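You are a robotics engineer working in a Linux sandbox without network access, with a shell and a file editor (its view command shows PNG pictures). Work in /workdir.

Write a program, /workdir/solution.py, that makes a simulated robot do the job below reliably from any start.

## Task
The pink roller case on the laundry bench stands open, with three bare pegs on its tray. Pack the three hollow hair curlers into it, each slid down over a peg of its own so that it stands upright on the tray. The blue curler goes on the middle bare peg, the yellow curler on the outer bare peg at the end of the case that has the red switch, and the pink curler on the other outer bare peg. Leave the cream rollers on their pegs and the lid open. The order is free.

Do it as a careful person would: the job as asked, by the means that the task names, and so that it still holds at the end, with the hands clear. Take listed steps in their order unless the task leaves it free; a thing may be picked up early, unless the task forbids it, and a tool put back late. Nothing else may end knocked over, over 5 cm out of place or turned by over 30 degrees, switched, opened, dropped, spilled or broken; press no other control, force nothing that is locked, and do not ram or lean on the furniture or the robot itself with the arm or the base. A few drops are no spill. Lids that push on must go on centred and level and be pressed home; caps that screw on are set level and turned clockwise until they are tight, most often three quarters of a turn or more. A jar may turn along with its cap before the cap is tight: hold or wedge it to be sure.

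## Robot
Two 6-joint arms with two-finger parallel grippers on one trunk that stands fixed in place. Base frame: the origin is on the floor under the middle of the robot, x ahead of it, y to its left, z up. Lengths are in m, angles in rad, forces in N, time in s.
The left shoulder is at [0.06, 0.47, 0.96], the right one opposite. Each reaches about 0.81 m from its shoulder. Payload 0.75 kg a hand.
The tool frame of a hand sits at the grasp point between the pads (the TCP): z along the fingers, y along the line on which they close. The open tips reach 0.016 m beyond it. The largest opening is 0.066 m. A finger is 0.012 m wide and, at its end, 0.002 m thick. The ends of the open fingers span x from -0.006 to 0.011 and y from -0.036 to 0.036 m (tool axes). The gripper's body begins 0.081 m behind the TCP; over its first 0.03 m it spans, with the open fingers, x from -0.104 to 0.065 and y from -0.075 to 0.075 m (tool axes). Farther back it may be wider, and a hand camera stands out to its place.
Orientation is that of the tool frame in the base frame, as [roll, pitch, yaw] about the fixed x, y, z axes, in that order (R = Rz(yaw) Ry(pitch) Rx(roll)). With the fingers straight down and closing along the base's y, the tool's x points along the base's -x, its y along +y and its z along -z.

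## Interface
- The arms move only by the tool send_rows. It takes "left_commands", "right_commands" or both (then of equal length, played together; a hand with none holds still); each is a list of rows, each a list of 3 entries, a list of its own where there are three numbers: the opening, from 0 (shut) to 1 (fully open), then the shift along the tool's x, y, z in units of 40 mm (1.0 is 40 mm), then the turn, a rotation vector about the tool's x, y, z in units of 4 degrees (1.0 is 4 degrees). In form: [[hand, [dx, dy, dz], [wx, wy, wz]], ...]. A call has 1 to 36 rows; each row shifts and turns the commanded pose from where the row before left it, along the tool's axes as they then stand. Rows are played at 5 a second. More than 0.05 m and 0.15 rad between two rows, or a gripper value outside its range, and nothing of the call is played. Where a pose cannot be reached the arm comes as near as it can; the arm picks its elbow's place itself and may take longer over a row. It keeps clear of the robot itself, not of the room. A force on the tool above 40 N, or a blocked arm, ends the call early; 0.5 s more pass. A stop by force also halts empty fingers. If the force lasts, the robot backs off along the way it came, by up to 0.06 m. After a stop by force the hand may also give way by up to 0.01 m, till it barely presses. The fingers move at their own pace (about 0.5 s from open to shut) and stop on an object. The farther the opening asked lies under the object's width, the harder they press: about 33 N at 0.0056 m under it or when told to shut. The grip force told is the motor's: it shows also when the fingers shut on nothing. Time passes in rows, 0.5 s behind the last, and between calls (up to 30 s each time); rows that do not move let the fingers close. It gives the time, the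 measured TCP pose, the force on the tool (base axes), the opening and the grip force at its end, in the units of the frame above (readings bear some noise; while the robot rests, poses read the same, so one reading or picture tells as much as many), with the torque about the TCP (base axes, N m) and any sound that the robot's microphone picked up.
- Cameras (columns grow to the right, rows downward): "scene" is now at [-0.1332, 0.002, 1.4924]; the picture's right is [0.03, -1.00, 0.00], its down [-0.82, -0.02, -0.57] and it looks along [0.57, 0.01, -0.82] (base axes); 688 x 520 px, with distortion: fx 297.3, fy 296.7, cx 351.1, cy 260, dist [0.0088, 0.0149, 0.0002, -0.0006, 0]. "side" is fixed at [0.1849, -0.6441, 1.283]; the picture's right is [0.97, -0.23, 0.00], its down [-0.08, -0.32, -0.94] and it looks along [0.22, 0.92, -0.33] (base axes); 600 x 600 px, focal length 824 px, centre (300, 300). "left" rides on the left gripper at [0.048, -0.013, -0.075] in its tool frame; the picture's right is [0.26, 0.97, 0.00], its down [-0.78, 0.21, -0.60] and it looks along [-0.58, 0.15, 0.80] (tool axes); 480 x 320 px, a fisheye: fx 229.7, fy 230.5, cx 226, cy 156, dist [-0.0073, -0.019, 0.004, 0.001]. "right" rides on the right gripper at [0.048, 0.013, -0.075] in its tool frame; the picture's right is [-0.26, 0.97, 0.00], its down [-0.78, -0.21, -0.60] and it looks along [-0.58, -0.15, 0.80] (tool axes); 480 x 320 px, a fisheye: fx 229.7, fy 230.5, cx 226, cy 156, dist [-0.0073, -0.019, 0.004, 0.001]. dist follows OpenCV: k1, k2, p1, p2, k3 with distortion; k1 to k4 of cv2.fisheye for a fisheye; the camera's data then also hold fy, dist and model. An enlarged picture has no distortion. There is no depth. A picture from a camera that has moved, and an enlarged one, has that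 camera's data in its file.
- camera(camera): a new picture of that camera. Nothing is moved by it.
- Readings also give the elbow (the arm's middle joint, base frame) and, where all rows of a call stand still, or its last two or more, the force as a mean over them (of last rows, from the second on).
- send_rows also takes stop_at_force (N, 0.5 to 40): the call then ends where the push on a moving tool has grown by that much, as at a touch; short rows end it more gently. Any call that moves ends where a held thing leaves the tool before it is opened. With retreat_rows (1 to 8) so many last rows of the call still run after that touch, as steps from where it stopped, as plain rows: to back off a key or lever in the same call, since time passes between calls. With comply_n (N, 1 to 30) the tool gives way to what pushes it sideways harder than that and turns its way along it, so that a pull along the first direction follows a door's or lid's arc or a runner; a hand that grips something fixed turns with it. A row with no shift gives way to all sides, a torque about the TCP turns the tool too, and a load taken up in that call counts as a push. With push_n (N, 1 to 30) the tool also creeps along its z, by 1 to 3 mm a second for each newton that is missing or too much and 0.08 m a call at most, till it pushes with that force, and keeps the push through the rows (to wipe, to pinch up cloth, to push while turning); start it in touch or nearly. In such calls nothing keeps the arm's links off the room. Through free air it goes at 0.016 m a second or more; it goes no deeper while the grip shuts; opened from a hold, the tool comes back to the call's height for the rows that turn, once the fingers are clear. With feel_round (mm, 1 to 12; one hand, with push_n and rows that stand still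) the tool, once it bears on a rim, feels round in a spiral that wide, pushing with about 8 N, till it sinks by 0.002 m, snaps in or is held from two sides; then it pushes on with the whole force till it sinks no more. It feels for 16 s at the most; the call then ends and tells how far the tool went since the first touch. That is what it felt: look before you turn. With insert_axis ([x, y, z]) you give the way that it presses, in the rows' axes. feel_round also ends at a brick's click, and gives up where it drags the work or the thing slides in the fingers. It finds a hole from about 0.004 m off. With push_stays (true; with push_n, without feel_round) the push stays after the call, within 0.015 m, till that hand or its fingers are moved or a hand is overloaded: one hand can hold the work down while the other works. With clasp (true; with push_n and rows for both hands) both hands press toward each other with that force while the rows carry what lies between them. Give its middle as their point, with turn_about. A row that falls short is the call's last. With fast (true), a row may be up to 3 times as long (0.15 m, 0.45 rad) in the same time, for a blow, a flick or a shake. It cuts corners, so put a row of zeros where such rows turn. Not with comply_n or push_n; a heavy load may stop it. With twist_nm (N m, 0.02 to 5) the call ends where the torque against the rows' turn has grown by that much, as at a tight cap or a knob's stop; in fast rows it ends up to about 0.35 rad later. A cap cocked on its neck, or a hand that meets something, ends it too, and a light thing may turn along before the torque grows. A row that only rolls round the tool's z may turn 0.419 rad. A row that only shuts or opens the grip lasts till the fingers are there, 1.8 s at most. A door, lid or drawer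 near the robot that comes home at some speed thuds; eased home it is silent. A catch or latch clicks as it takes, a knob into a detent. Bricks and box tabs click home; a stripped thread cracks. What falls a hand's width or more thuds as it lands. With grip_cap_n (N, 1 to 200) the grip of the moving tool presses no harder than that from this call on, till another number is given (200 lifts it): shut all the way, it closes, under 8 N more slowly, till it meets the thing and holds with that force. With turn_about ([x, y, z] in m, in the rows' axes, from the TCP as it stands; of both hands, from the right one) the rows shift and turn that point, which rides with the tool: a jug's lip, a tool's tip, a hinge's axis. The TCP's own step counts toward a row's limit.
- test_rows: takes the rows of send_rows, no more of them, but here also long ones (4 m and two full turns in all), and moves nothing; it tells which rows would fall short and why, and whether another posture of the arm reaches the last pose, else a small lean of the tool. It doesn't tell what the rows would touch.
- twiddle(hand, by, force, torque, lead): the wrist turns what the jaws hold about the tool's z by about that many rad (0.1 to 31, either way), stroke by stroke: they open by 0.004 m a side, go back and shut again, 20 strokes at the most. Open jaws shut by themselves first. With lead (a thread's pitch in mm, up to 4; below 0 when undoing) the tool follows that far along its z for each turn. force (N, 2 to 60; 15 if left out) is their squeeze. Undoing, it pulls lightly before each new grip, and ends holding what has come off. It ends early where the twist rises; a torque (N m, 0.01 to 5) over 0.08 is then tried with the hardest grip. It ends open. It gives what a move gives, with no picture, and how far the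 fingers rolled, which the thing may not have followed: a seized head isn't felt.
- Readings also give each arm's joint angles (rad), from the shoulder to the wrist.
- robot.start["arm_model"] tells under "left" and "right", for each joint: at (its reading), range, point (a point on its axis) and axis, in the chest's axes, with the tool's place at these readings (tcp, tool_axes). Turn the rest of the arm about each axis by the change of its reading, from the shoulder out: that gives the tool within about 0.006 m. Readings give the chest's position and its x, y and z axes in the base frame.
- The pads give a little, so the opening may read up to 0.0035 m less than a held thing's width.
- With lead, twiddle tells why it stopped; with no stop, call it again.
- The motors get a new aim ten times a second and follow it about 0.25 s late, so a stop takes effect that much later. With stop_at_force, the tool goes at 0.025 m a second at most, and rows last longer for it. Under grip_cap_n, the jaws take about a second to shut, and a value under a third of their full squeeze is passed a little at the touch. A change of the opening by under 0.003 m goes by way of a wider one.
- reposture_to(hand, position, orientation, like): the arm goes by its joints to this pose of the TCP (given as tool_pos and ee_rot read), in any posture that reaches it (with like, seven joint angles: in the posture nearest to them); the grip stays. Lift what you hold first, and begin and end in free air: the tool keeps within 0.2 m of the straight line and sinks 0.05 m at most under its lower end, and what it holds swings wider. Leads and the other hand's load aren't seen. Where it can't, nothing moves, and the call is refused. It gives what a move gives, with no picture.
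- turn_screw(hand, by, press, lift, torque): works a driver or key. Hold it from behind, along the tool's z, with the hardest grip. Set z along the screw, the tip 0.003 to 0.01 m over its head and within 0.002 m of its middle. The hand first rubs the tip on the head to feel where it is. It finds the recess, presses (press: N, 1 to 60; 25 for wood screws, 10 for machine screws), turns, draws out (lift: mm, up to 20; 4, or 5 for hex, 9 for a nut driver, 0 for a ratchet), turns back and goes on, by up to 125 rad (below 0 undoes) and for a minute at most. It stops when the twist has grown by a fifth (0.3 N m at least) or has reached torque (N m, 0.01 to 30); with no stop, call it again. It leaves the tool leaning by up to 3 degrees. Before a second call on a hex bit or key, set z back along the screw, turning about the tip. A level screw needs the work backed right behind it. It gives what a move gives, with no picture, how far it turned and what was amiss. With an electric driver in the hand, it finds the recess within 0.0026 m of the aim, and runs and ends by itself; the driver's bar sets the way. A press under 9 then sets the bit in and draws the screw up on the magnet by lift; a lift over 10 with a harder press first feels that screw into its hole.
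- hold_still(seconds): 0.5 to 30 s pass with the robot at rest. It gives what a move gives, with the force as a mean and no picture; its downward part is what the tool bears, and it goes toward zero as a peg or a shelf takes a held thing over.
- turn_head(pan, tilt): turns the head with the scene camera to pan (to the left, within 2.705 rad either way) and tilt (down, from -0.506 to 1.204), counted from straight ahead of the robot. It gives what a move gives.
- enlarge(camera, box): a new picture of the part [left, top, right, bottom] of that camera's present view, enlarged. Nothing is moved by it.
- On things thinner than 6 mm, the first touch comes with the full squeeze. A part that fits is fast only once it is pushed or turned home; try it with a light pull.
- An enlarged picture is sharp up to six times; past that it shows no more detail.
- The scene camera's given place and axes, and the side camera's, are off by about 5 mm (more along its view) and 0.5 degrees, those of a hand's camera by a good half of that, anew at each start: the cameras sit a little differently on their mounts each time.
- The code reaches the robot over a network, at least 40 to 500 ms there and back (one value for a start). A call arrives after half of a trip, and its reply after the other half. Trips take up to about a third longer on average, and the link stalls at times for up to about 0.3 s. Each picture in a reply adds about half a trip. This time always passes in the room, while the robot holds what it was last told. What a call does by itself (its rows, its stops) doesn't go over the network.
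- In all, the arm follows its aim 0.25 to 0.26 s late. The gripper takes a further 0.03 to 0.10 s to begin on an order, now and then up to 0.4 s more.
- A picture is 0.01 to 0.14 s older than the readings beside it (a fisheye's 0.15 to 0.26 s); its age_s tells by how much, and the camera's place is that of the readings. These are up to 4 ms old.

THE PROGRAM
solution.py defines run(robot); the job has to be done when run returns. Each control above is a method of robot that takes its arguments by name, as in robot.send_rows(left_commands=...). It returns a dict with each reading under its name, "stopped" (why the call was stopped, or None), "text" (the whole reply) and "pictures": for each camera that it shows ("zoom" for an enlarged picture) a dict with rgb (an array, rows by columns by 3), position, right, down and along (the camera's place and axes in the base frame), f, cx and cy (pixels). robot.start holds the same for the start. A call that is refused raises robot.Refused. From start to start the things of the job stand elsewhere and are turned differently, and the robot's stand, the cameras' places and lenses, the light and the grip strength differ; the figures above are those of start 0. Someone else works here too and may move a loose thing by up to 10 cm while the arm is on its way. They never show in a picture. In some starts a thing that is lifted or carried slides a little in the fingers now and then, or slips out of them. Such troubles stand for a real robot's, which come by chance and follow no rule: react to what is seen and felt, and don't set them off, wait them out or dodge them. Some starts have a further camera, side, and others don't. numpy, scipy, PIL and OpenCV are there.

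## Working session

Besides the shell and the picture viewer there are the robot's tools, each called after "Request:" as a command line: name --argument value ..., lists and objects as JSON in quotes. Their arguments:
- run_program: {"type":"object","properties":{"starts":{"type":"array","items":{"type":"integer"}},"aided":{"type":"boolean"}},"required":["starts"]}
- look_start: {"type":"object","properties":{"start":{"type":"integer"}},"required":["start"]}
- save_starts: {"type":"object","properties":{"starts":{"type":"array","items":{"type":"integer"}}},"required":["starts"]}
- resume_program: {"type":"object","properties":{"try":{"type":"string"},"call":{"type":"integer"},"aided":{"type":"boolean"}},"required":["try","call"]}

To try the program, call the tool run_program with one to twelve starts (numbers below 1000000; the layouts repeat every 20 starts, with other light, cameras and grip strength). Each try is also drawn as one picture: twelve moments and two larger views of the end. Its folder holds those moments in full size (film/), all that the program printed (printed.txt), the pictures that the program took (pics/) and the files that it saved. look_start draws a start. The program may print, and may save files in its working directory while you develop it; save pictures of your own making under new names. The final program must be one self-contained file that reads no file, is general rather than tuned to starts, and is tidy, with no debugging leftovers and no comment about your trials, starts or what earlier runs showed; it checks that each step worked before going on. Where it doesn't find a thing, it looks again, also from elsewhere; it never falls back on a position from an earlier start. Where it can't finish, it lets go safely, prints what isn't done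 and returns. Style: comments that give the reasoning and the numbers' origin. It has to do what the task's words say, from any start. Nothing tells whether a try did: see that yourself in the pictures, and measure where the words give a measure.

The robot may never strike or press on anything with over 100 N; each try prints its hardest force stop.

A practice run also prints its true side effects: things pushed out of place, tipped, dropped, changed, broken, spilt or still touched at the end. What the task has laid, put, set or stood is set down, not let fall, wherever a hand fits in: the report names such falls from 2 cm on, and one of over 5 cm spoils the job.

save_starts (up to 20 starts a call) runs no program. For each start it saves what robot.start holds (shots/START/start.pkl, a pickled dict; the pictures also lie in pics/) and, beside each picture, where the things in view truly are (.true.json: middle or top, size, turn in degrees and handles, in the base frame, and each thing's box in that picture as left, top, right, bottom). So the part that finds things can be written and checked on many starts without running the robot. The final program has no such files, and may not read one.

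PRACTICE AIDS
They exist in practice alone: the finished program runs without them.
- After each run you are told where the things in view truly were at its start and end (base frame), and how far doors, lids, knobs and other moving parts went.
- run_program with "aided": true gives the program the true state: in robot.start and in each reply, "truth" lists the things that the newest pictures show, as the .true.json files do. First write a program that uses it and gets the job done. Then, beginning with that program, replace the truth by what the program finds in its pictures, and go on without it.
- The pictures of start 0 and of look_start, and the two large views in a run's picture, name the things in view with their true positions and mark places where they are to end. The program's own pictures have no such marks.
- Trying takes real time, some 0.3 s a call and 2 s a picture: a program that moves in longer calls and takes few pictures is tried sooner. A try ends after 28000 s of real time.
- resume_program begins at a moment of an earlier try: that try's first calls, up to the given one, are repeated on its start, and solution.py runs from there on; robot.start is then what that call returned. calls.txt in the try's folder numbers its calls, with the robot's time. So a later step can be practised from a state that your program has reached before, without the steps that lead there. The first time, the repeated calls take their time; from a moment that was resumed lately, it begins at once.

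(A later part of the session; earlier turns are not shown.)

```bash
cd /workdir && cat src/p2_vision.py
```

```text
# ---------------------------------------------------------------- pictures
# Colours are judged by weighted sums of log(R), log(G) and log(B). A step in
# such a sum across an edge does not change with brightness or colour cast.

BRIGHT = np.array([1.0, 1.0, 1.0]) / 3
PINK = np.array([1.0, -2.0, 1.0])
RED = np.array([1.0, -0.5, -0.5])
YELLOW = np.array([0.0, 1.0, -1.0])
BLUE = np.array([-1.0, 0.0, 1.0])
CURLER_TINTS = {"blue": BLUE, "yellow": YELLOW, "pink": PINK}
ANY_STEP = np.zeros(3)          # marks an edge whose sign is not known
DARK_LEVEL = 12.0               # added before the logarithm, to quieten the grain


class View:
    """One picture with its lens, its given pose and its colour gradients."""

    def __init__(self, picture):
        axes = np.column_stack([picture["right"], picture["down"], picture["along"]])
        self.pose = make_pose(picture["position"], Rotation.from_matrix(axes).as_matrix())
        self.focal = np.array([picture["f"], picture.get("fy", picture["f"])])
        self.centre = np.array([picture["cx"], picture["cy"]]) - 0.5
        self.fisheye = picture.get("model") == "fisheye"
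        self.dist = np.asarray(picture.get("dist", np.zeros(5)), float)
        self.rgb = cv2.GaussianBlur(np.asarray(picture["rgb"], np.float32), (0, 0), 0.9)
        self.size = np.array(self.rgb.shape[1::-1])
        self.logs = np.log(self.rgb + DARK_LEVEL)
        # Dividing by a wider blur keeps an edge from creeping to its dark side.
        level = cv2.GaussianBlur(self.rgb, (0, 0), 2.5) + DARK_LEVEL
        self.gradient = [cv2.Sobel(self.rgb, -1, dx, 1 - dx, scale=1 / 8) / level for dx in (1, 0)]
        self.usable = np.zeros(self.rgb.shape[:2], np.uint8)
        self.usable[3:-3, 3:-3] = 1
        if self.fisheye:        # its image circle ends 1.08 rad off the axis
            rows, columns = np.indices(self.usable.shape)
            radius = np.hypot(columns - self.centre[0], rows - self.centre[1])
            self.usable[radius > 1.03 * self.focal[0]] = 0

    def project(self, points):
        """Pixels of points given in the camera's own frame."""
        points = np.asarray(points, float)
        flat, depth = points[..., :2], points[..., 2:]
        if self.fisheye:
            angle = np.arctan2(np.linalg.norm(flat, axis=-1, keepdims=True), depth)
            flat = unit(flat) * angle * np.polyval(np.r_[self.dist[3::-1], 1], angle ** 2)
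        else:                   # the tangential terms stay under half a pixel
            flat = flat / np.maximum(depth, 1e-3)
            square = np.minimum((flat ** 2).sum(-1, keepdims=True), 4)
            flat = flat * np.polyval([self.dist[4], self.dist[1], self.dist[0], 1], square)
        return flat * self.focal + self.centre

    def rays(self, pixels):
        """Unit rays through pixels, in the camera's own frame."""
        flat = ((np.asarray(pixels, float) - self.centre) / self.focal).reshape(-1, 1, 2)
        lens = cv2.fisheye if self.fisheye else cv2
        flat = lens.undistortPoints(flat, np.eye(3), self.dist)[:, 0]
        return unit(np.c_[flat, np.ones(len(flat))])

    def shows(self, pixels):
        spot = np.clip(np.round(pixels), 0, self.size - 1).astype(int)
        return self.usable[spot[..., 1], spot[..., 0]] > 0

    def hide(self, points, margin):
        """Leave out the part of the picture that a convex body covers."""
        hull = cv2.convexHull(np.round(self.project(points)).astype(np.int32))
        cv2.fillConvexPoly(self.usable, hull, 0)
        cv2.polylines(self.usable, [hull], True, 0, 2 * margin)

    def steps(self, pixels, normals, tints):
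        """How steeply each edge's tint falls along its normal at pixels[edge, sample]."""
        where = pixels.astype(np.float32)
        dx, dy = (cv2.remap(g, where, None, cv2.INTER_LINEAR) for g in self.gradient)
        nx, ny = normals[:, 0, None, None], normals[:, 1, None, None]
        across, along = dx * nx + dy * ny, dx * ny - dy * nx
        # An edge that crosses the expected one counts for less.
        step = (-np.einsum("nkc,nc->nk", across, tints)
                - 0.7 * np.abs(np.einsum("nkc,nc->nk", along, tints)))
        unsigned = ~tints.any(axis=1)
        step[unsigned] = 0.4 * (np.linalg.norm(across[unsigned], axis=-1)
                                - np.linalg.norm(along[unsigned], axis=-1))
        return np.maximum(step, 0)


# ---------------------------------------------------------------- outlines
# An outline lists points on the edges that a thing shows to an eye, as an
# array [point, 4, 3]: place, direction of the edge, direction from the inner
# side to the outer, and the tint that is stronger on the inner side.

EDGE_SPACING = 0.002


def edge_points(places, along, outward, tint):
    return np.stack(np.broadcast_arrays(places, along, outward, tint), axis=1)


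def line_edge(start, end, outward, tint, spacing=EDGE_SPACING):
    count = max(2, round(np.linalg.norm(end - start) / spacing))
    shares = (np.arange(count)[:, None] + 0.5) / count
    return edge_points(start + shares * (end - start), unit(end - start), outward, tint)


def circle_edge(centre, radius, tint, spacing=EDGE_SPACING):
    angles = np.linspace(0, 2 * np.pi, round(2 * np.pi * radius / spacing), endpoint=False)
    outward = np.c_[np.cos(angles), np.sin(angles), 0 * angles]
    return edge_points(centre + radius * outward, np.cross(Z, outward), outward, tint)


def faces(edge, eye):
    """Which points of a circle's edge lie on the side that is turned to the eye."""
    return ((eye - edge[:, 0]) * edge[:, 2]).sum(1) > 0


def grazing_normals(eye, point, axis, radius):
    """The two normals of a cylinder along which the eye's rays graze it."""
    offset = eye - point - axis * ((eye - point) @ axis)
    cosine = min(radius / np.linalg.norm(offset), 1.0)
    toward, aside = unit(offset), np.cross(axis, unit(offset))
    return [cosine * toward + sign * np.sqrt(1 - cosine ** 2) * aside for sign in (1, -1)]


def side_edges(eye, start, end, radius, tint):
    normals = grazing_normals(eye, start, unit(end - start), radius)
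    return np.vstack([line_edge(start + radius * n, end + radius * n, n, tint) for n in normals])


def box_edges(eye, box, tint):
    """The silhouette of a box with rounded edges."""
    core = np.array([box.low, box.high]) + box.rounding * np.array([[1], [-1]])
    edges = []
    for k, side_i, side_j in itertools.product(range(3), (0, 1), (0, 1)):
        i, j, axis = (k + 1) % 3, (k + 2) % 3, np.eye(3)[k]
        start = core[0].copy()
        start[i], start[j] = core[side_i, i], core[side_j, j]
        end = start + axis * (core[1, k] - core[0, k])
        for n in grazing_normals(eye, start, axis, box.rounding):
            if (n[i] > 0) == side_i and (n[j] > 0) == side_j:
                bulge = box.rounding * n
                edges.append(line_edge(start + bulge, end + bulge, n, tint, 2.5 * EDGE_SPACING))
    return np.vstack(edges)


def ray_entry(eye, places, solid):
    """Where each ray from the eye (0) through a place (1) enters a solid; inf if never."""
    rays = places - eye
    with np.errstate(divide="ignore", invalid="ignore"):
        if isinstance(solid, Box):
            inset = 0.4 * solid.rounding * np.array([[1], [-1]])
            bounds = (np.array([solid.low, solid.high]) + inset - eye)[:, None] / rays
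            near, far = bounds.min(0).max(1), bounds.max(0).min(1)
        else:
            offset = eye - solid.foot
            height, rise = offset @ solid.axis, rays @ solid.axis
            bounds = (np.array([[0], [solid.length]]) - height) / rise
            offset, flat = offset - height * solid.axis, rays - np.outer(rise, solid.axis)
            a, b = (flat ** 2).sum(1), flat @ offset
            root = np.sqrt(b ** 2 - a * (offset @ offset - solid.radius ** 2))
            near = np.maximum(bounds.min(0), (-b - root) / a)
            far = np.minimum(bounds.max(0), (-b + root) / a)
        return np.where((near < far) & (far > 0), near, np.inf)


def first_entry(eye, places, solids):
    return np.min([np.full(len(places), np.inf)] + [ray_entry(eye, places, s) for s in solids], axis=0)


def case_solids(margin=0.0):
    pegs = [Cylinder(y * Y, Z, PEG_HEIGHT + margin, PEG_RADIUS + margin) for y in PEG_YS]
    rollers = [Cylinder(ROLLER_X * X + y * Y, Z, ROLLER_HEIGHT + margin, CAP_RADIUS + margin)
               for y in PEG_YS]
    return [TRAY, BACK_WALL, CONSOLE] + rollers + pegs


def case_outline(eye, others=()):
    """The case's edges that the eye sees past other solids, all in the case's frame."""
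    own = case_solids(-0.0025)  # shrunk, so that no part hides its own edges
    rim = np.vstack([box_edges(eye, TRAY, PINK), box_edges(eye, CONSOLE, PINK),
                     box_edges(eye, BACK_WALL, PINK - 0.3 * BRIGHT)])
    edges = [rim[np.isinf(first_entry(eye, rim[:, 0], own))]]   # pink on pink shows no edge
    cream = 0.3 * BRIGHT - PINK
    for y in PEG_YS:
        roller, peg = ROLLER_X * X + y * Y, y * Y
        foot = circle_edge(roller, ROLLER_RADIUS, -PINK)
        cap = circle_edge(roller + CAP_BOTTOM * Z, CAP_RADIUS, -cream)
        shoulder = peg + (PEG_HEIGHT - PEG_CHAMFER) * Z
        tip = circle_edge(shoulder, PEG_RADIUS, cream, EDGE_SPACING / 2)
        edges += [foot[faces(foot, eye)], cap[faces(cap, eye)], tip[~faces(tip, eye)],
                  side_edges(eye, roller, roller + (CAP_BOTTOM - 0.004) * Z, ROLLER_RADIUS, cream),
                  circle_edge(roller + ROLLER_HEIGHT * Z, DOT_RADIUS, RED),
                  side_edges(eye, peg + 0.012 * Z, shoulder, PEG_RADIUS, ANY_STEP)]
    edges = np.vstack(edges)
    return edges[first_entry(eye, edges[:, 0], own + list(others)) > 1]


def curler_outline(eye, colour, pose, others=()):
    """A curler's visible edges. These and the eye are in its frame, the rest in the case's."""
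    half, tint = CURLER_LENGTH / 2 * Z, CURLER_TINTS[colour]
    edges = [side_edges(eye, -half, half, CURLER_WAIST, tint)]
    for end in (half, -half):
        rim = circle_edge(end, CURLER_RADIUS, tint)
        openness = unit(eye - end) @ unit(end)
        edges.append(rim[faces(rim, eye) == (openness <= 0)])
        if openness > 0.2:      # the dark mouth is wide enough to be seen
            edges.append(circle_edge(end, CURLER_BORE, -0.6 * BRIGHT))
    edges = np.vstack(edges)
    eye, places = apply(pose, eye), apply(pose, edges[:, 0])
    case_at = first_entry(eye, places, case_solids(-0.0025))
    if colour == "pink":        # before the pink case only the shading tells them apart
        edges[np.isfinite(case_at) & (edges[:, 3] == tint).all(1), 3] = ANY_STEP
    return edges[np.minimum(case_at, first_entry(eye, places, others)) > 1]


def finger_outline(_eye):
    """The silhouette of the fully open fingers in the hand's camera, in the tool's frame."""
    edges = []
    for side in (1, -1):
        back, tip_back, tip_front, tip_outer, outer = np.array([
            (-0.0161, 0.0370, -0.025), (-0.0015, 0.0330, 0.016), (0.0076, 0.0330, 0.016),
            (0.0076, 0.0367, 0.016), (0.0162, 0.0536, -0.025)]) * [1, side, 1]
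        edges += [line_edge(back, tip_back, -X, -BRIGHT),
                  line_edge(tip_back, tip_front, Z, -BRIGHT, EDGE_SPACING / 2),
                  line_edge(tip_outer, outer, X + side * Y, -BRIGHT)]
    return np.vstack(edges)


# ----------------------------------------------------------- outline fitting

Fit = namedtuple("Fit", "pose information matched shown")
CLEAR_STEP = 0.04       # per pixel; the grain alone gives about a quarter of this
EDGE_SCATTER = 1.5      # pixels; wider than one point's, since neighbours err alike


def project_outline(view, pose, outline):
    """Pixels and outward normals in the picture of an outline at a pose in the camera's frame."""
    pixels, ahead, outside = (view.project(apply(pose, outline[:, 0] + 1e-4 * step))
                              for step in (0, outline[:, 1], outline[:, 2]))
    normals = unit((ahead - pixels)[:, ::-1] * [1, -1])
    flip = ((outside - pixels) * normals).sum(1, keepdims=True) < 0
    return pixels, np.where(flip, -normals, normals)


def nearest_edges(view, pixels, normals, tints, reach):
    """For each point, the offset along its normal to the likeliest edge, and that edge's worth."""
    offsets = np.arange(-np.ceil(2 * reach + 1), np.ceil(2 * reach + 1) + 0.1, 0.5)
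    lines = pixels[:, None] + offsets[:, None] * normals[:, None]
    step = view.steps(lines, normals, tints)
    before, middle, after = step[:, :-2], step[:, 1:-1], step[:, 2:]
    peak = (middle > before) & (middle >= after) & view.shows(lines[:, 1:-1])
    worth = peak * middle ** 2 / (middle ** 2 + CLEAR_STEP ** 2)
    best = np.argmax(worth * middle ** 0.3 * np.exp(-0.5 * (offsets[1:-1] / reach) ** 2), axis=1)
    pick = np.arange(len(best)), best
    bend = np.minimum(before[pick] - 2 * middle[pick] + after[pick], -1e-9)
    fraction = np.clip(0.5 * (before[pick] - after[pick]) / bend, -1, 1)
    return offsets[best + 1] + 0.5 * fraction, worth[pick]


def pixel_slopes(view, pose, places):
    """How the pixels of a thing's points move with a twist of its pose: [point, 2, 6]."""
    points = apply(pose, places)
    slopes = (view.project(points[:, None] + 1e-5 * np.eye(3)) - view.project(points)[:, None]) / 1e-5
    slopes = slopes.transpose(0, 2, 1)
    return np.concatenate([slopes, np.cross((points - pose[:3, 3])[:, None], slopes)], axis=2)


def refine(view, outline_from, pose, guess, spread, reaches=(6, 4, 4, 3, 2, 2, 1.5, 1.5)):
    """Pull an outline from a pose onto the picture's edges, searching ever more narrowly."""
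    stiffness = np.linalg.inv(spread)
    for reach in reaches:
        outline = outline_from(inverse(pose)[:3, 3])
        pixels, normals = project_outline(view, pose, outline)
        shown = view.shows(pixels)
        if shown.sum() < 10:
            return Fit(guess, np.zeros((6, 6)), 0.0, int(shown.sum()))
        outline, pixels, normals = outline[shown], pixels[shown], normals[shown]
        offsets, worth = nearest_edges(view, pixels, normals, outline[:, 3], reach)
        slopes = np.einsum("nd,ndk->nk", normals, pixel_slopes(view, pose, outline[:, 0]))
        pull, twist = stiffness @ twist_between(pose, guess), np.zeros(6)
        for width in (reach, 0.5 * reach, 0.5 * reach):
            weights = worth / (1 + ((offsets - slopes @ twist) / width) ** 2) / EDGE_SCATTER ** 2
            information = slopes.T @ (weights[:, None] * slopes)
            twist = np.linalg.solve(information + stiffness, slopes.T @ (weights * offsets) + pull)
        pose = twisted(pose, twist)
    matched = worth @ np.exp(-0.5 * (offsets - slopes @ twist) ** 2)
    return Fit(pose, information, matched, len(outline))


def rough_poses(view, outline_from, guess, spread, tries):
    """Likely poses within a spread. Each drawn pose is slid over the picture as a stencil."""
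    draws = np.random.default_rng(0).multivariate_normal(np.zeros(6), spread, tries)
    draws[0] = 0
    middle = outline_from(inverse(guess)[:3, 3])[:, 0]
    middle = middle[view.shows(view.project(apply(guess, middle)))]
    slopes = pixel_slopes(view, guess, [middle.mean(0) if len(middle) else np.zeros(3)])[0]
    slide_spread = slopes @ spread @ slopes.T + np.eye(2)
    gain = spread @ slopes.T @ np.linalg.inv(slide_spread)
    limits = np.minimum(3 * np.sqrt(np.diag(slide_spread)), 90) // 3 * 3
    slides = np.array(list(itertools.product(*(np.arange(-n, n + 1, 3) for n in limits))))
    found = []
    for draw in draws:
        draw = draw - gain @ slopes @ draw      # sliding covers this part of it
        pose = twisted(guess, draw)
        outline = outline_from(inverse(pose)[:3, 3])
        outline = outline[::len(outline) // 150 + 1]
        if len(outline) == 0:
            continue
        pixels, normals = project_outline(view, pose, outline)
        spots = pixels[:, None] + slides
        step = view.steps(spots, normals, outline[:, 3]) * view.shows(spots)
        scores = (step ** 2 / (step ** 2 + CLEAR_STEP ** 2)).mean(0)
        found.append((scores.max(), twisted(guess, draw + gain @ slides[scores.argmax()])))
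    return [pose for _, pose in sorted(found, key=lambda entry: -entry[0])]


def fit_outline(view, outline_from, guess, spread, tries=8):
    """The best pose of a thing in the camera's frame, given a guess and its covariance."""
    def merit(fit):
        twist = twist_between(guess, fit.pose)
        return fit.matched - 0.5 * twist @ np.linalg.solve(spread, twist)

    starts = [guess] + rough_poses(view, outline_from, guess, spread, tries)[:4]
    return max((refine(view, outline_from, pose, guess, spread) for pose in starts), key=merit)


def lever(offset):
    """Maps a twist about a point to the same motion's twist about point + offset."""
    matrix = np.eye(6)
    matrix[:3, 3:] = np.cross(np.eye(3), offset).T
    return matrix


def in_axes(axes):
    """Maps a twist given along these axes to the parent's axes."""
    return np.kron(np.eye(2), axes)


def spread_of(shift, angle, axes=np.eye(3)):
    """The covariance of a twist with these deviations along and about the axes."""
    root = in_axes(axes) * np.r_[np.broadcast_to(shift, 3), np.broadcast_to(angle, 3)]
    return root @ root.T
```

```bash
cd /workdir && cat src/p3_search.py src/p4_arm.py
```

```text
# ------------------------------------------------------------------ searching

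GOOD_MATCH = 0.4        # share of an outline that must lie on edges; clutter gives about 0.2


def is_good(fit, least=30):
    return fit.matched >= max(least, GOOD_MATCH * fit.shown)


def tint_map(view, tint):
    """How much more of a tint each pixel has than the picture's typical pixel."""
    values = view.logs @ tint
    return values - np.percentile(values[view.usable > 0], 30 if tint is PINK else 50)


def blob_centres(mask, least_area, most):
    _, _, stats, centres = cv2.connectedComponentsWithStats(mask.astype(np.uint8))
    areas = stats[1:, cv2.CC_STAT_AREA]
    return [centres[1 + i] for i in np.argsort(-areas)[:most] if areas[i] >= least_area]


def pink_patches(view):
    """Where in a wide picture the case may be."""
    mask = (tint_map(view, PINK) > 0.25) & (tint_map(view, RED) < 0.6)
    mask = cv2.morphologyEx(mask.astype(np.uint8), cv2.MORPH_CLOSE, np.ones((5, 5)))
    return blob_centres(cv2.erode(mask, np.ones((5, 5))), 200, 2)


def case_guesses(view):
    """Poses of the case (base frame) that fit three red dots in an even row: the rollers' tops."""
    dots = blob_centres(tint_map(view, RED) > 0.55, 15, 12)
    for left, middle, right in itertools.permutations(dots, 3):
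        if np.linalg.norm((left + right) / 2 - middle) > 0.06 * np.linalg.norm(left - right):
            continue
        rays = view.rays([left, right]) @ view.pose[:3, :3].T
        rays /= -rays[:, 2:]                    # the row is level, and its length is known
        ends = view.pose[:3, 3] + rays * np.ptp(PEG_YS) / np.linalg.norm(rays[0] - rays[1])
        axes = axes_around(Z, np.cross(ends[0] - ends[1], Z))
        yield make_pose(ends.mean(0) - axes @ (ROLLER_X, 0, ROLLER_HEIGHT), axes)


def switch_side(view, camera):
    """+1 or -1 for the case's end that has the red switch; 0 if neither shows it."""
    redness, patch = tint_map(view, RED), np.mgrid[-2:3, -2:3, 0:1].reshape(3, -1).T * 0.003
    found = {}
    for side in (1, -1):
        pixels = view.project(apply(inverse(camera), patch + (SWITCH_X, side * SWITCH_Y, SWITCH_Z)))
        columns, rows = np.round(pixels[view.shows(pixels)]).astype(int).T
        found[side] = (redness[rows, columns] > 0.55).sum() >= 5
    return int(found[1]) - int(found[-1])


def support_height(places):
    """Height of what a thing rests on at these places in the case's frame."""
    height = np.full(len(places), BENCH_Z)
    for box in (CONSOLE, TRAY):
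        inside = ((places[:, :2] > box.low[:2]) & (places[:, :2] < box.high[:2])).all(1)
        height[inside] = box.high[2]
    return height


def curler_guesses(view, camera, colour, axis, others):
    """Scored poses of a curler that rests with this axis, from a stencil slid over its colour."""
    places = np.mgrid[-0.35:0.25:0.0025, -0.4:0.4:0.0025, 0:1].reshape(3, -1).T
    places[:, 2] = support_height(places) + (CURLER_LENGTH / 2 if axis[2] else LYING_HEIGHT)
    to_camera = inverse(camera)
    centres = view.project(apply(to_camera, places))
    places, centres = (a[view.shows(centres)] for a in (places, centres))
    columns, rows = np.round(centres).astype(int).T
    tinted = cv2.dilate(tint_map(view, CURLER_TINTS[colour]), np.ones((9, 9)))[rows, columns] > 0.35
    places, centres = places[tinted], centres[tinted]
    cells = np.floor(places / 0.04) @ (1, 100, 10000)
    for cell in np.unique(cells):               # within 4 cm the outline hardly changes
        members = np.flatnonzero(cells == cell)
        pose = make_pose(places[members].mean(0), axes_around(axis))
        outline = curler_outline(apply(inverse(pose), camera[:3, 3]), colour, pose, others)[::2]
        if len(outline) < 20:
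            continue
        pixels, normals = project_outline(view, to_camera @ pose, outline)
        spots = pixels[:, None] + centres[members] - view.project(apply(to_camera, pose[:3, 3]))
        step = view.steps(spots, normals, outline[:, 3]) * view.shows(spots)
        scores = (step ** 2 / (step ** 2 + CLEAR_STEP ** 2)).sum(0)
        yield scores.max(), make_pose(places[members[scores.argmax()]], pose[:3, :3])


def tinted_share(view, pose, colour):
    """How much of a curler's body, at a pose in the camera's frame, shows its colour."""
    aside = unit(np.cross(Z, inverse(pose)[:3, 3]))
    body = [z * Z + a * aside for z in np.linspace(-0.025, 0.025, 9) for a in (-0.01, 0, 0.01)]
    pixels = view.project(apply(pose, body))
    columns, rows = np.round(pixels[view.shows(pixels)]).astype(int).T
    return (tint_map(view, CURLER_TINTS[colour])[rows, columns] > 0.25).sum() / max(len(rows), 1)


def find_curler(view, camera, colour, others):
    """Pose (case's frame) of a curler that stands, lies or leans anywhere in view, or None."""
    to_camera = inverse(camera)
    standing = [Z], (0.01, 0.01, 0.001), 0.02
    lying = [heading(a) for a in np.radians(np.arange(0, 180, 12))], (0.01, 0.01, 0.004), 0.15
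    for axes, shift, angle in (standing, lying):
        guesses = [g for axis in axes for g in curler_guesses(view, camera, colour, axis, others)]
        fits = []
        for _, pose in sorted(guesses, key=lambda entry: -entry[0])[:6]:
            outline = partial(curler_outline, colour=colour, pose=pose, others=others)
            guess = to_camera @ pose
            fit = refine(view, outline, guess, guess, spread_of(shift, angle, to_camera[:3, :3]))
            if is_good(fit) and tinted_share(view, fit.pose, colour) > 0.5:
                fits.append(fit)
        if fits:
            return camera @ max(fits, key=lambda fit: fit.matched).pose
    return None


# -------------------------------------------------------------------- the arm

FULL_OPENING = 0.066
ROW_SHIFT, ROW_TURN, ROW_TIME = 0.04, np.radians(4), 0.2
BRISK, STEADY, GENTLE = 0.15, 0.08, 0.03        # m/s

# A joint sticks until its command leads it by about this much (rad, from the
# shoulder out). Left alone, that would put the tool up to 15 mm off.
STICKING_LEAD = np.array([0.0025, 0.015, 0.008, 0.003, 0.004, 0.003])


class Setback(Exception):
    """A step did not work; the job looks afresh and tries again."""


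def rotations(axis, angles):
    return Rotation.from_rotvec(np.multiply.outer(angles, axis)).as_matrix()


def finger_corners(opening, side):
    """Corners of a finger's cross-sections from its tip up, in the tool's frame: [3, 4, 3]."""
    sections = [(0.016, (-0.002, 0.008), (0.0, 0.003)), (-0.05, (-0.027, 0.026), (0.006, 0.030)),
                (-0.07, (-0.02, 0.02), (0.006, 0.028))]
    return np.array([[(x, side * (opening / 2 + y), z) for x in xs for y in ys] for z, xs, ys in sections])


class Arm:
    """One arm with its camera. Its true pose is the reading plus an error that pictures reveal."""

    def __init__(self, robot, side):
        self.robot, self.side = robot, side
        start, model = robot.start, robot.start["arm_model"][side]
        chest = make_pose(start["chest position"], np.transpose(start["chest axes"]))
        joints = apply(chest, [model["point"][i] for i in (1, 3, 5)] + [model["tcp"]])
        self.shoulder = joints[0]
        self.lengths = np.linalg.norm(np.diff(joints, axis=0), axis=1)
        self._read(start)
        self.given_mount = inverse(self.reading) @ View(start["pictures"][side]).pose
        self.mount = self.given_mount           # the camera in the tool's frame
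        self.mount_checked = False
        self.case = np.eye(4)                   # the case in the base frame
        self.error = np.zeros(6)                # twist from the read to the true tool
        self.error_spread = spread_of(0.01, 0.05)
        self.lead = np.zeros(6)
        self.asked_opening = FULL_OPENING
        self.parked = False

    def _read(self, reply):
        axes = Rotation.from_euler("xyz", reply[f"{self.side}_ee_rot"]).as_matrix()
        self.reading = make_pose(reply[f"{self.side}_tool_pos"], axes)
        self.opening = reply[f"{self.side}_opening"]

    @property
    def pose(self):
        """The true tool in the case's frame."""
        return inverse(self.case) @ twisted(self.reading, self.error)

    def reading_for(self, pose):
        return twisted(self.case @ pose, -self.error)

    def angles(self, reading):
        """Swing, upper arm's dip, elbow's bend, forearm's roll, wrist's bend and tool's roll."""
        upper, fore, hand = self.lengths
        wrist = reading[:3, 3] - hand * reading[:3, 2] - self.shoulder
        bend = np.arccos(np.clip((wrist @ wrist - upper ** 2 - fore ** 2) / (2 * upper * fore), -1, 1))
        swing = np.arctan2(wrist[1], wrist[0])
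        dip = (-np.arctan2(wrist[2], np.hypot(*wrist[:2]))
               - np.arctan2(fore * np.sin(bend), upper + fore * np.cos(bend)))
        rest = (turn(swing * Z) @ turn((dip + bend) * Y)).T @ reading[:3, :3] @ turn(-np.pi / 2 * Y)
        return np.array([swing, dip, bend, np.arctan2(rest[1, 0], -rest[2, 0]),
                         np.arccos(np.clip(rest[0, 0], -1, 1)), np.arctan2(rest[0, 1], rest[0, 2])])

    def reading_at(self, angles):
        upper = turn(angles[0] * Z) @ turn(angles[1] * Y)
        fore = upper @ turn(angles[2] * Y)
        hand = fore @ turn(angles[3] * X) @ turn(angles[4] * Y) @ turn(angles[5] * X)
        place = self.shoulder + self.lengths @ [upper[:, 0], fore[:, 0], hand[:, 0]]
        return make_pose(place, hand @ turn(np.pi / 2 * Y))

    def _send(self, rows):
        hand = self.asked_opening / FULL_OPENING
        rows = [[hand, list(row[:3] / ROW_SHIFT), list(row[3:] / ROW_TURN)] for row in rows]
        reply = self.robot.send_rows(**{f"{self.side}_commands": rows})
        self._read(reply)
        return reply["stopped"]

    def _follow(self, angles_at, speed):
        """Follow a path, given as joint angles over 0..1. Returns why it stopped early, if so."""
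        start = self.reading
        samples = [self.reading_at(angles_at(share)) for share in np.linspace(0, 1, 9)]
        steps = np.array([twist_between(a, b) for a, b in zip(samples, samples[1:])])
        shift, angle = len(steps) * np.linalg.norm(steps.reshape(-1, 2, 3), axis=2).max(0)
        count = max(shift / (speed * ROW_TIME), angle / 0.11, 1)
        # The last two rows are short, so that the arm does not swing past the end.
        shares = np.r_[np.linspace(0, 1 - 0.5 / count, int(np.ceil(count)) + 1)[1:], 1 - 0.15 / count, 1]
        first = angles = self.angles(start)
        command, rows = self.reading_at(angles + self.lead), []
        for share in shares:
            ahead = angles_at(share)
            # A joint that turns by a quarter of its lead gets all of the lead.
            self.lead = np.clip(self.lead + 8 * (ahead - angles), -STICKING_LEAD, STICKING_LEAD)
            angles, previous, command = ahead, command, self.reading_at(ahead + self.lead)
            rows.append(twist_between(np.eye(4), inverse(previous) @ command))
        rows += [np.zeros(6)] * 2               # pictures lag by up to 0.26 s
        stopped, self.parked = None, False
        while rows and not stopped:
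            stopped, rows = self._send(rows[:36]), rows[36:]
        reached = self.angles(self.reading)
        left_over = np.clip(angles + self.lead - reached, -STICKING_LEAD, STICKING_LEAD)
        sliding = (np.abs(reached - first) > 0.004) & (np.abs(self.lead) >= STICKING_LEAD)
        self.lead = np.zeros(6) if stopped else np.where(sliding, self.lead, left_over)
        # The error drifts with the posture, and play adds a little at each move.
        self.error_spread = self.error_spread + spread_of(
            0.001 + min(0.02 * shift + 0.005 * angle, 0.004), 0.003 + min(0.05 * shift + 0.01 * angle, 0.015))
        return stopped

    def move(self, pose, speed=STEADY):
        """Go in a straight line to a pose in the case's frame."""
        start = self.reading
        twist = twist_between(start, self.reading_for(pose))
        stopped = self._follow(lambda share: self.angles(twisted(start, share * twist)), speed)
        if stopped:
            raise Setback(f"the {self.side} arm was stopped: {stopped}")

    def settle(self, pose, speed=STEADY, within=0.0015):
        """Move, and then make up for what the soft joints fell short."""
        self.move(pose, speed)
        for _ in range(2):
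            if np.linalg.norm(self.pose[:3, 3] - pose[:3, 3]) > within:
                self.move(pose, GENTLE)

    def travel(self, reading):
        """Go joint by joint through free air, so that no joint passes its limit."""
        for speed in (BRISK, STEADY, STEADY):   # friction alone can trip the force stop
            start, end = self.angles(self.reading), self.angles(reading)
            stopped = self._follow(lambda share: start + share * (end - start), speed)
            if not stopped:
                return
        raise Setback(f"the {self.side} arm was stopped: {stopped}")

    def park(self):
        """Wait high in front of the shoulder, clear of the other arm and of the head's view."""
        if not self.parked:
            out = np.array([0.27, -0.11 * np.sign(self.shoulder[1]), 0.0])
            self.travel(make_pose(self.shoulder + out + 0.16 * Z, axes_around(0.3 * unit(out) - Z, -out)))
            self.parked = True

    def open_to(self, opening):
        self.asked_opening = opening
        self._send([np.zeros(6)] * 3)

    def look(self):
        """A picture from the hand's camera, with the fingers left out."""
        view = View(self.robot.camera(camera=self.side)["pictures"][self.side])
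        if not self.mount_checked and self.opening > FULL_OPENING - 0.0005:
            # The camera sits some millimetres off its given place; the fingers show how far.
            guess = inverse(self.given_mount)
            about = lever(guess[:3, 3])
            fit = fit_outline(view, finger_outline, guess, about @ spread_of(0.003, 0.005) @ about.T)
            if fit.matched > 0.6 * fit.shown:
                self.mount, self.mount_checked = inverse(fit.pose), True
        for side in (1, -1):
            view.hide(apply(inverse(self.mount), finger_corners(self.opening, side).reshape(-1, 3)), 5)
        return view

    def sight(self, view, outline_from, pose, own_spread=np.zeros((6, 6))):
        """Fit a thing expected at a pose in the case's frame, and return where it is, or None.

        What differs from the expected is shared between the thing and the arm's error by
        their covariances, as in a Kalman filter. The case has none: it defines the frame.
        """
        to_camera = inverse(self.pose @ self.mount)
        guess = to_camera @ pose
        by_own = in_axes(to_camera[:3, :3])
        by_error = -by_own @ lever(pose[:3, 3] - self.pose[:3, 3]) @ in_axes(self.case[:3, :3].T)
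        spread = by_error @ self.error_spread @ by_error.T + by_own @ own_spread @ by_own.T
        fit = fit_outline(view, outline_from, guess, spread)
        if not is_good(fit):
            return None
        gain = self.error_spread @ by_error.T @ np.linalg.inv(spread)
        narrowed = np.linalg.inv(np.linalg.inv(spread) + fit.information)
        self.error = twist_between(self.reading, twisted(twisted(self.reading, self.error),
                                                         gain @ twist_between(guess, fit.pose)))
        self.error_spread = self.error_spread - gain @ (spread - narrowed) @ gain.T
        return self.pose @ self.mount @ fit.pose

    def share_in_view(self, view, outline_from, pose):
        """How many points of a thing's outline the hand's picture should show."""
        guess = inverse(self.pose @ self.mount) @ pose
        return view.shows(view.project(apply(guess, outline_from(inverse(guess)[:3, 3])[:, 0]))).sum()
```

```bash
cd /workdir && cat src/p5_plan.py src/p6_job.py
```

```text
# ------------------------------------------------------------------- planning
# Neither arm reaches all the pegs with its fingers straight down, so the hand
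# holds a curler aslant. The slant, and the side from which the hand comes,
# are chosen for the most room around it and a well bent elbow.

PAD_MIDDLE = np.array([0.003, 0.0, 0.006])      # tool's frame; the fingers meet near their tips
GRIP_HEIGHT = 0.012     # above the curler's middle: the pads stay above the switch and the pegs
NARROW_OPENING = 0.05   # 8 mm to spare on each side of a curler
NEAR, FAR = 0.06, 0.15  # how far before a grasp the hand stops to look

Stance = namedtuple("Stance", "cost tool")
Plan = namedtuple("Plan", "cost colour arm grip tool spot")


def grip_pose(slant):
    """The curler in the tool's frame, with its lower end leaning to the camera's side."""
    axes = axes_around(-np.sin(slant) * X - np.cos(slant) * Z, Y)
    return make_pose(PAD_MIDDLE - GRIP_HEIGHT * axes[:, 2], axes)


def standing_at(spot):
    return make_pose(spot + CURLER_LENGTH / 2 * Z)


def backed_off(tool, distance):
    """The tool drawn back and up in its fingers' plane, to where its camera sees what it left."""
    upward = unit(Z - tool[:3, 1] * tool[2, 1])
    back = -unit(tool[:3, 2] - 0.2 * tool[:3, 0])
    back = unit(back + upward * max(0.0, 1.2 * np.linalg.norm(back[:2]) - back[2]))    # 50 degrees at least
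    return shifted(tool, distance * back)


def hand_points(opening):
    """Points on the hand's edges in the tool's frame: fingers, rail, both cameras and wrist."""
    def block(xs, ys, zs):
        return list(itertools.product(xs, ys, zs))

    points = block((-0.02, 0.0, 0.022), np.linspace(-0.077, 0.077, 9), (-0.075,))
    points += block((-0.02, 0.022), (-0.077, 0.077), (-0.1,))
    points += block((0.04, 0.065), (-0.025, 0.0, 0.025), (-0.075, -0.09))
    points += block((-0.115, -0.09, -0.065), (-0.022, 0.0, 0.022), (-0.09,))
    points += block((-0.115, -0.04, 0.025), (-0.025, 0.025), (-0.13,))
    points += block((-0.04, 0.03), (-0.03, 0.03), (-0.2,))
    for side in (1, -1):
        tip, belly, root = finger_corners(opening, side)
        points += [*np.linspace(tip, belly, 9).reshape(-1, 3), *root]
    return np.array(points)


def curler_points(grip):
    rings = [circle_edge(z * Z, CURLER_RADIUS, ANY_STEP, 0.008)[:, 0]
             for z in np.linspace(-CURLER_LENGTH / 2, CURLER_LENGTH / 2, 3)]
    return apply(grip, np.vstack(rings + [[-CURLER_LENGTH / 2 * Z]]))


def distance_to(points, solid):
    if isinstance(solid, Box):
        beyond = np.maximum(solid.low - points, points - solid.high) + solid.rounding
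        return np.linalg.norm(np.maximum(beyond, 0), axis=-1) - solid.rounding
    height = (points - solid.foot) @ solid.axis
    radius = np.linalg.norm(points - solid.foot - height[..., None] * solid.axis, axis=-1)
    return np.hypot(np.maximum(radius - solid.radius, 0), height - np.clip(height, 0, solid.length))


def clearance(tools, points, others):
    """The least room between points on the tool, at any of these poses, and the things around."""
    points = np.vstack([apply(tool, points) for tool in tools])
    # The switch counts 4 mm larger, so that the hand rather passes close to something else.
    solids = case_solids() + list(others)
    in_lid = apply(inverse(make_pose(LID_HINGE, turn(LID_LEAN * Y))), points)
    return min(points[:, 2].min() - BENCH_Z + 0.004, distance_to(in_lid, LID).min(),
               *(distance_to(points, solid).min() for solid in solids))


def posture_cost(arm, tools):
    """Grows as the elbow straightens, where friction reads as force; inf beyond the joints' limits."""
    angles = np.array([arm.angles(arm.reading_for(tool)) for tool in tools])
    bend, wrist, roll = angles[:, 2].min(), angles[:, 4], np.abs(angles[:, [3, 5]]).max(0)
    if bend < 0.3 or wrist.min() < 0.25 or wrist.max() > 2.1 or roll[0] > 1.5 or roll[1] > 2.95:
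        return np.inf
    return (0.6 / bend) ** 3 + 0.1 * roll[1] ** 2


def best_stance(arm, curler, grip, others):
    """The cheapest pose of the tool that holds a curler so, among those around its axis."""
    best, points = Stance(np.inf, None), hand_points(NARROW_OPENING)
    rise = max(PEG_HEIGHT + 0.015 + CURLER_LENGTH / 2 - curler[2, 3], 0)
    for angle in np.radians(np.arange(0, 360, 10)):
        tool = curler @ make_pose(axes=turn(angle * Z)) @ inverse(grip)
        if tool[2, 2] > 0 or abs(tool[2, 1]) > 0.3:     # fingers downward, and about level
            continue
        way = [backed_off(tool, distance) for distance in (0, NEAR / 3, NEAR)] + [shifted(tool, rise * Z)]
        cost = posture_cost(arm, way) + 10 * tool[2, 1] ** 2
        if cost < best.cost:
            room = clearance(way, points, others)
            cost += (0.012 / room) ** 2 if room > 0.003 else np.inf
            best = min(best, Stance(cost, tool), key=lambda stance: stance.cost)
    return best


def plan_transfer(arms, colour, curlers, spot):
    """The cheapest way for one hand to take a curler and stand it on a spot."""
    others = [curler_solid(pose) for name, pose in curlers.items() if name != colour]
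    ends = [curlers[colour], curlers[colour] @ make_pose(axes=turn(np.pi * X))]
    best = Plan(np.inf, colour, None, None, None, spot)
    for degrees, arm, curler in itertools.product((30, 25, 35, 20, 40, 45, 50, 55, 60, 65, 70), arms, ends):
        grip = grip_pose(np.radians(degrees))
        cost = ((degrees - 28) / 20) ** 2       # near 28 degrees the camera sees the most
        for pose in (standing_at(spot), curler):
            if cost < best.cost:
                stance = best_stance(arm, pose, grip, others)
                cost += stance.cost
        if cost < best.cost:
            best = Plan(cost, colour, arm, grip, stance.tool, spot)
    return best


# -------------------------------------------------------------------- the job

HOVER_GAP = 0.008       # between a peg's top and the curler over it, while they are lined up
ROUNDS = 12             # three are needed when nothing goes wrong


class Job:
    def __init__(self, robot):
        self.robot = robot
        self.arms = [Arm(robot, side) for side in ("left", "right")]
        self.wide = None        # the head camera's latest whole picture
        self.case = None        # its pose in the base frame
        self.pegs = {}          # colour: foot of its peg
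        self.curlers = {}       # colour: pose, of those that were found and are not held

    # Looking from the head

    def enlarge(self, pixels):
        low = np.clip(np.min(pixels, axis=0), 0, self.wide.size - 20)
        high = np.clip(np.max(pixels, axis=0), low + 20, self.wide.size)
        box = [int(value) for value in (*low, *high)]
        return View(self.robot.enlarge(camera="scene", box=box)["pictures"]["zoom"])

    def enlarge_around_case(self, margin):
        corners = list(itertools.product((CONSOLE.low[0] - margin, TRAY.high[0] + margin - 0.05),
                                         (TRAY.low[1] - margin, TRAY.high[1] + margin), (BENCH_Z, 0.02)))
        return self.enlarge(self.wide.project(apply(inverse(self.wide.pose) @ self.case, corners)))

    def fit_case(self, view, case):
        """Returns the camera's pose in the case's frame, and notes where the case stands."""
        others = [curler_solid(pose, 0.002) for pose in self.curlers.values()]
        to_camera = inverse(view.pose)
        fit = fit_outline(view, partial(case_outline, others=others), to_camera @ case,
                          spread_of(0.008, (0.01, 0.01, 0.03), to_camera[:3, :3]))
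        if not is_good(fit, 100):
            return None
        found = view.pose @ fit.pose
        self.case = make_pose(found[:3, 3], axes_around(Z, found[:3, 0]))       # it stands level
        for arm in self.arms:
            arm.case = self.case
        return inverse(fit.pose)

    def find_case(self):
        self.curlers = {}
        for pan in (None, 0.0, 0.6, -0.6):
            if pan is not None:
                self.robot.turn_head(pan=pan, tilt=0.8)
            self.wide = View(self.robot.camera(camera="scene")["pictures"]["scene"])
            for patch in pink_patches(self.wide):
                half = self.wide.focal * (0.28, 0.21)           # twice the case's size, at arm's length
                view = self.enlarge([patch - half, patch + half])
                for guess in case_guesses(view):
                    camera = self.fit_case(view, guess)
                    side = 0 if camera is None else switch_side(view, camera)
                    if side:
                        outer = side * max(PEG_YS) * Y
                        self.pegs = {"blue": np.zeros(3), "yellow": outer, "pink": -outer}
                        return
        self.case = None
        raise Setback("the roller case was not found")

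    def find_curlers(self, view, camera):
        for colour in CURLER_TINTS:
            if colour not in self.curlers:
                pose = find_curler(view, camera, colour, self.solids_but(colour))
                if pose is not None:
                    self.curlers[colour] = pose

    def survey(self):
        """Find the case and the curlers afresh, with both arms out of the way."""
        for arm in self.arms:
            arm.park()
        if self.case is None:
            self.find_case()
        for margin in (0.11, 0.25):
            view = self.enlarge_around_case(margin)
            camera = self.fit_case(view, self.case)
            if camera is None:
                self.case = None
                raise Setback("the roller case is no longer where it was")
            if margin == 0.11:
                self.curlers = {}
            self.find_curlers(view, camera)
            if len(self.curlers) == len(CURLER_TINTS):
                return

    def solids_but(self, colour, margin=0.0):
        return [curler_solid(pose, margin) for name, pose in self.curlers.items() if name != colour]

    def is_packed(self, colour):
        """Upright on the tray and this near to the peg, a curler can only be around it."""
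        if colour not in self.curlers:
            return False
        pose = self.curlers[colour]
        offset = pose[:3, 3] - standing_at(self.pegs[colour])[:3, 3]
        return np.linalg.norm(offset) < 0.011 and abs(pose[2, 2]) > np.cos(np.radians(8))

    def unpacked(self):
        return [colour for colour in CURLER_TINTS if not self.is_packed(colour)]

    # Choosing

    def choose(self):
        """The first transfer of the order that is the cheapest in all."""
        @cache
        def plan(colour, done):
            curlers = {**self.curlers, **{name: standing_at(self.pegs[name]) for name in done}}
            return plan_transfer(self.arms, colour, curlers, self.pegs[colour])

        waiting = [colour for colour in self.unpacked() if colour in self.curlers]
        orders = [[plan(colour, frozenset(order[:i])) for i, colour in enumerate(order)]
                  for order in itertools.permutations(waiting)]
        orders = [plans for plans in orders if plans and np.isfinite(plans[0].cost)]
        if not orders:
            return None
        return min(orders, key=lambda plans: sum(min(p.cost, 100) for p in plans))[0]

    # Picking

    def look_at_curler(self, arm, colour):
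        """Find the hand's place by the case, and the curler's by the hand."""
        view = arm.look()
        outline = partial(case_outline, others=self.solids_but(None, 0.003))
        if arm.share_in_view(view, outline, np.eye(4)) > 120:
            arm.sight(view, outline, np.eye(4))
        pose = self.curlers[colour]
        outline = partial(curler_outline, colour=colour, pose=pose, others=self.solids_but(colour, 0.002))
        found = arm.sight(view, outline, pose, spread_of((0.005, 0.005, 0.001), 0.005))
        if found is None:
            raise Setback(f"the {colour} curler is not where it was")
        self.curlers[colour] = found
        return found

    def pick(self, plan):
        arm, colour = plan.arm, plan.colour
        on_curler = inverse(self.curlers[colour]) @ plan.tool
        arm.asked_opening = FULL_OPENING
        arm.travel(arm.reading_for(backed_off(plan.tool, FAR)))
        tool = self.look_at_curler(arm, colour) @ on_curler
        arm.move(backed_off(tool, NEAR))
        tool = self.look_at_curler(arm, colour) @ on_curler
        arm.open_to(NARROW_OPENING)
        for _ in range(3):
            arm.settle(tool)
            tool = self.look_at_curler(arm, colour) @ on_curler
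            if np.linalg.norm(tool[:3, 3] - arm.pose[:3, 3]) < 0.0025:
                break
        grip = inverse(arm.pose) @ self.curlers.pop(colour)
        arm.open_to(0.0)
        if not 0.02 < arm.opening < 0.038:
            raise Setback(f"the fingers did not close on the {colour} curler")
        grip[1, 3] = 0
        return self.look_at_held(arm, colour, grip)

    # Placing

    def look_at_held(self, arm, colour, grip):
        """Find how the curler sits in the fingers, and the hand's place by the case."""
        view = arm.look()
        to_camera = inverse(arm.mount)
        about = in_axes(to_camera[:3, :3]) @ lever(grip[:3, 3] - PAD_MIDDLE)
        spread = about @ spread_of((0.004, 0.0015, 0.004), (0.03, 0.1, 0.03)) @ about.T
        outline = partial(curler_outline, colour=colour, pose=arm.pose @ grip, others=self.solids_but(colour, 0.003))
        fit = fit_outline(view, outline, to_camera @ grip, spread)
        if not is_good(fit):
            raise Setback(f"the {colour} curler is not seen in the fingers")
        grip = arm.mount @ fit.pose
        view.hide(apply(to_camera, curler_points(grip)), 5)
        outline = partial(case_outline, others=self.solids_but(colour, 0.003))
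        if arm.share_in_view(view, outline, np.eye(4)) > 100:
            arm.sight(view, outline, np.eye(4))
        return grip

    @staticmethod
    def tool_over(spot, height, tool, grip):
        """The tool turned the least from a pose so that the curler hangs upright over a spot."""
        axis = (tool @ grip)[:3, 2]
        axes = turn(unit(np.cross(axis, Z)) * angle_between(axis, Z)) @ tool[:3, :3]
        return make_pose(spot + (height + CURLER_LENGTH / 2) * Z - axes @ grip[:3, 3], axes)

    def place(self, plan, grip):
        arm, colour, spot = plan.arm, plan.colour, plan.spot
        others = self.solids_but(colour)
        tool = best_stance(arm, standing_at(spot), grip, others).tool
        points = np.vstack([hand_points(arm.opening), curler_points(grip)])
        lowest = apply(arm.pose, curler_points(grip))[:, 2].min()
        for height in np.arange(PEG_HEIGHT + 0.014, 0.11, 0.005):
            start, end = shifted(arm.pose, (height - lowest) * Z), self.tool_over(spot, height - spot[2], tool, grip)
            way = [twisted(start, share * twist_between(start, end)) for share in np.linspace(0, 1, 20)]
            if clearance(way, points, others) > 0.013:
                break
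        arm.settle(start, within=0.005)
        grip = self.look_at_held(arm, colour, grip)
        arm.move(self.tool_over(spot, height - spot[2], tool, grip))
        grip = self.look_at_held(arm, colour, grip)
        for height in (PEG_HEIGHT + HOVER_GAP, PEG_HEIGHT - 0.015, 0.001):
            for _ in range(4):
                arm.settle(self.tool_over(spot, height, tool, grip), GENTLE)
                grip = self.look_at_held(arm, colour, grip)
                miss = apply(arm.pose @ grip, -CURLER_LENGTH / 2 * Z) - spot - height * Z
                print("miss", height, miss * 1000)
                if np.linalg.norm(miss) < 0.0025:
                    break
        arm.open_to(NARROW_OPENING)

    def withdraw(self, arm):
        arm.open_to(NARROW_OPENING)
        arm.move(backed_off(arm.pose, FAR))

    def pack(self):
        for _ in range(6):
            try:
                self.survey()
                print({k: v[:3, 3] + self.case[:3, 3] for k, v in self.curlers.items()})
                plan = self.choose()
                if plan is None:
                    return
                print(plan.colour, plan.arm.side, plan.cost, np.degrees(np.arccos(-plan.grip[2, 2])))
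                try:
                    self.place(plan, self.pick(plan))
                finally:
                    self.withdraw(plan.arm)
            except Setback as setback:
                print(f"Looking again: {setback}.")


def run(robot):
    job = Job(robot)
    job.pack()
    print("not done", job.unpacked())
```

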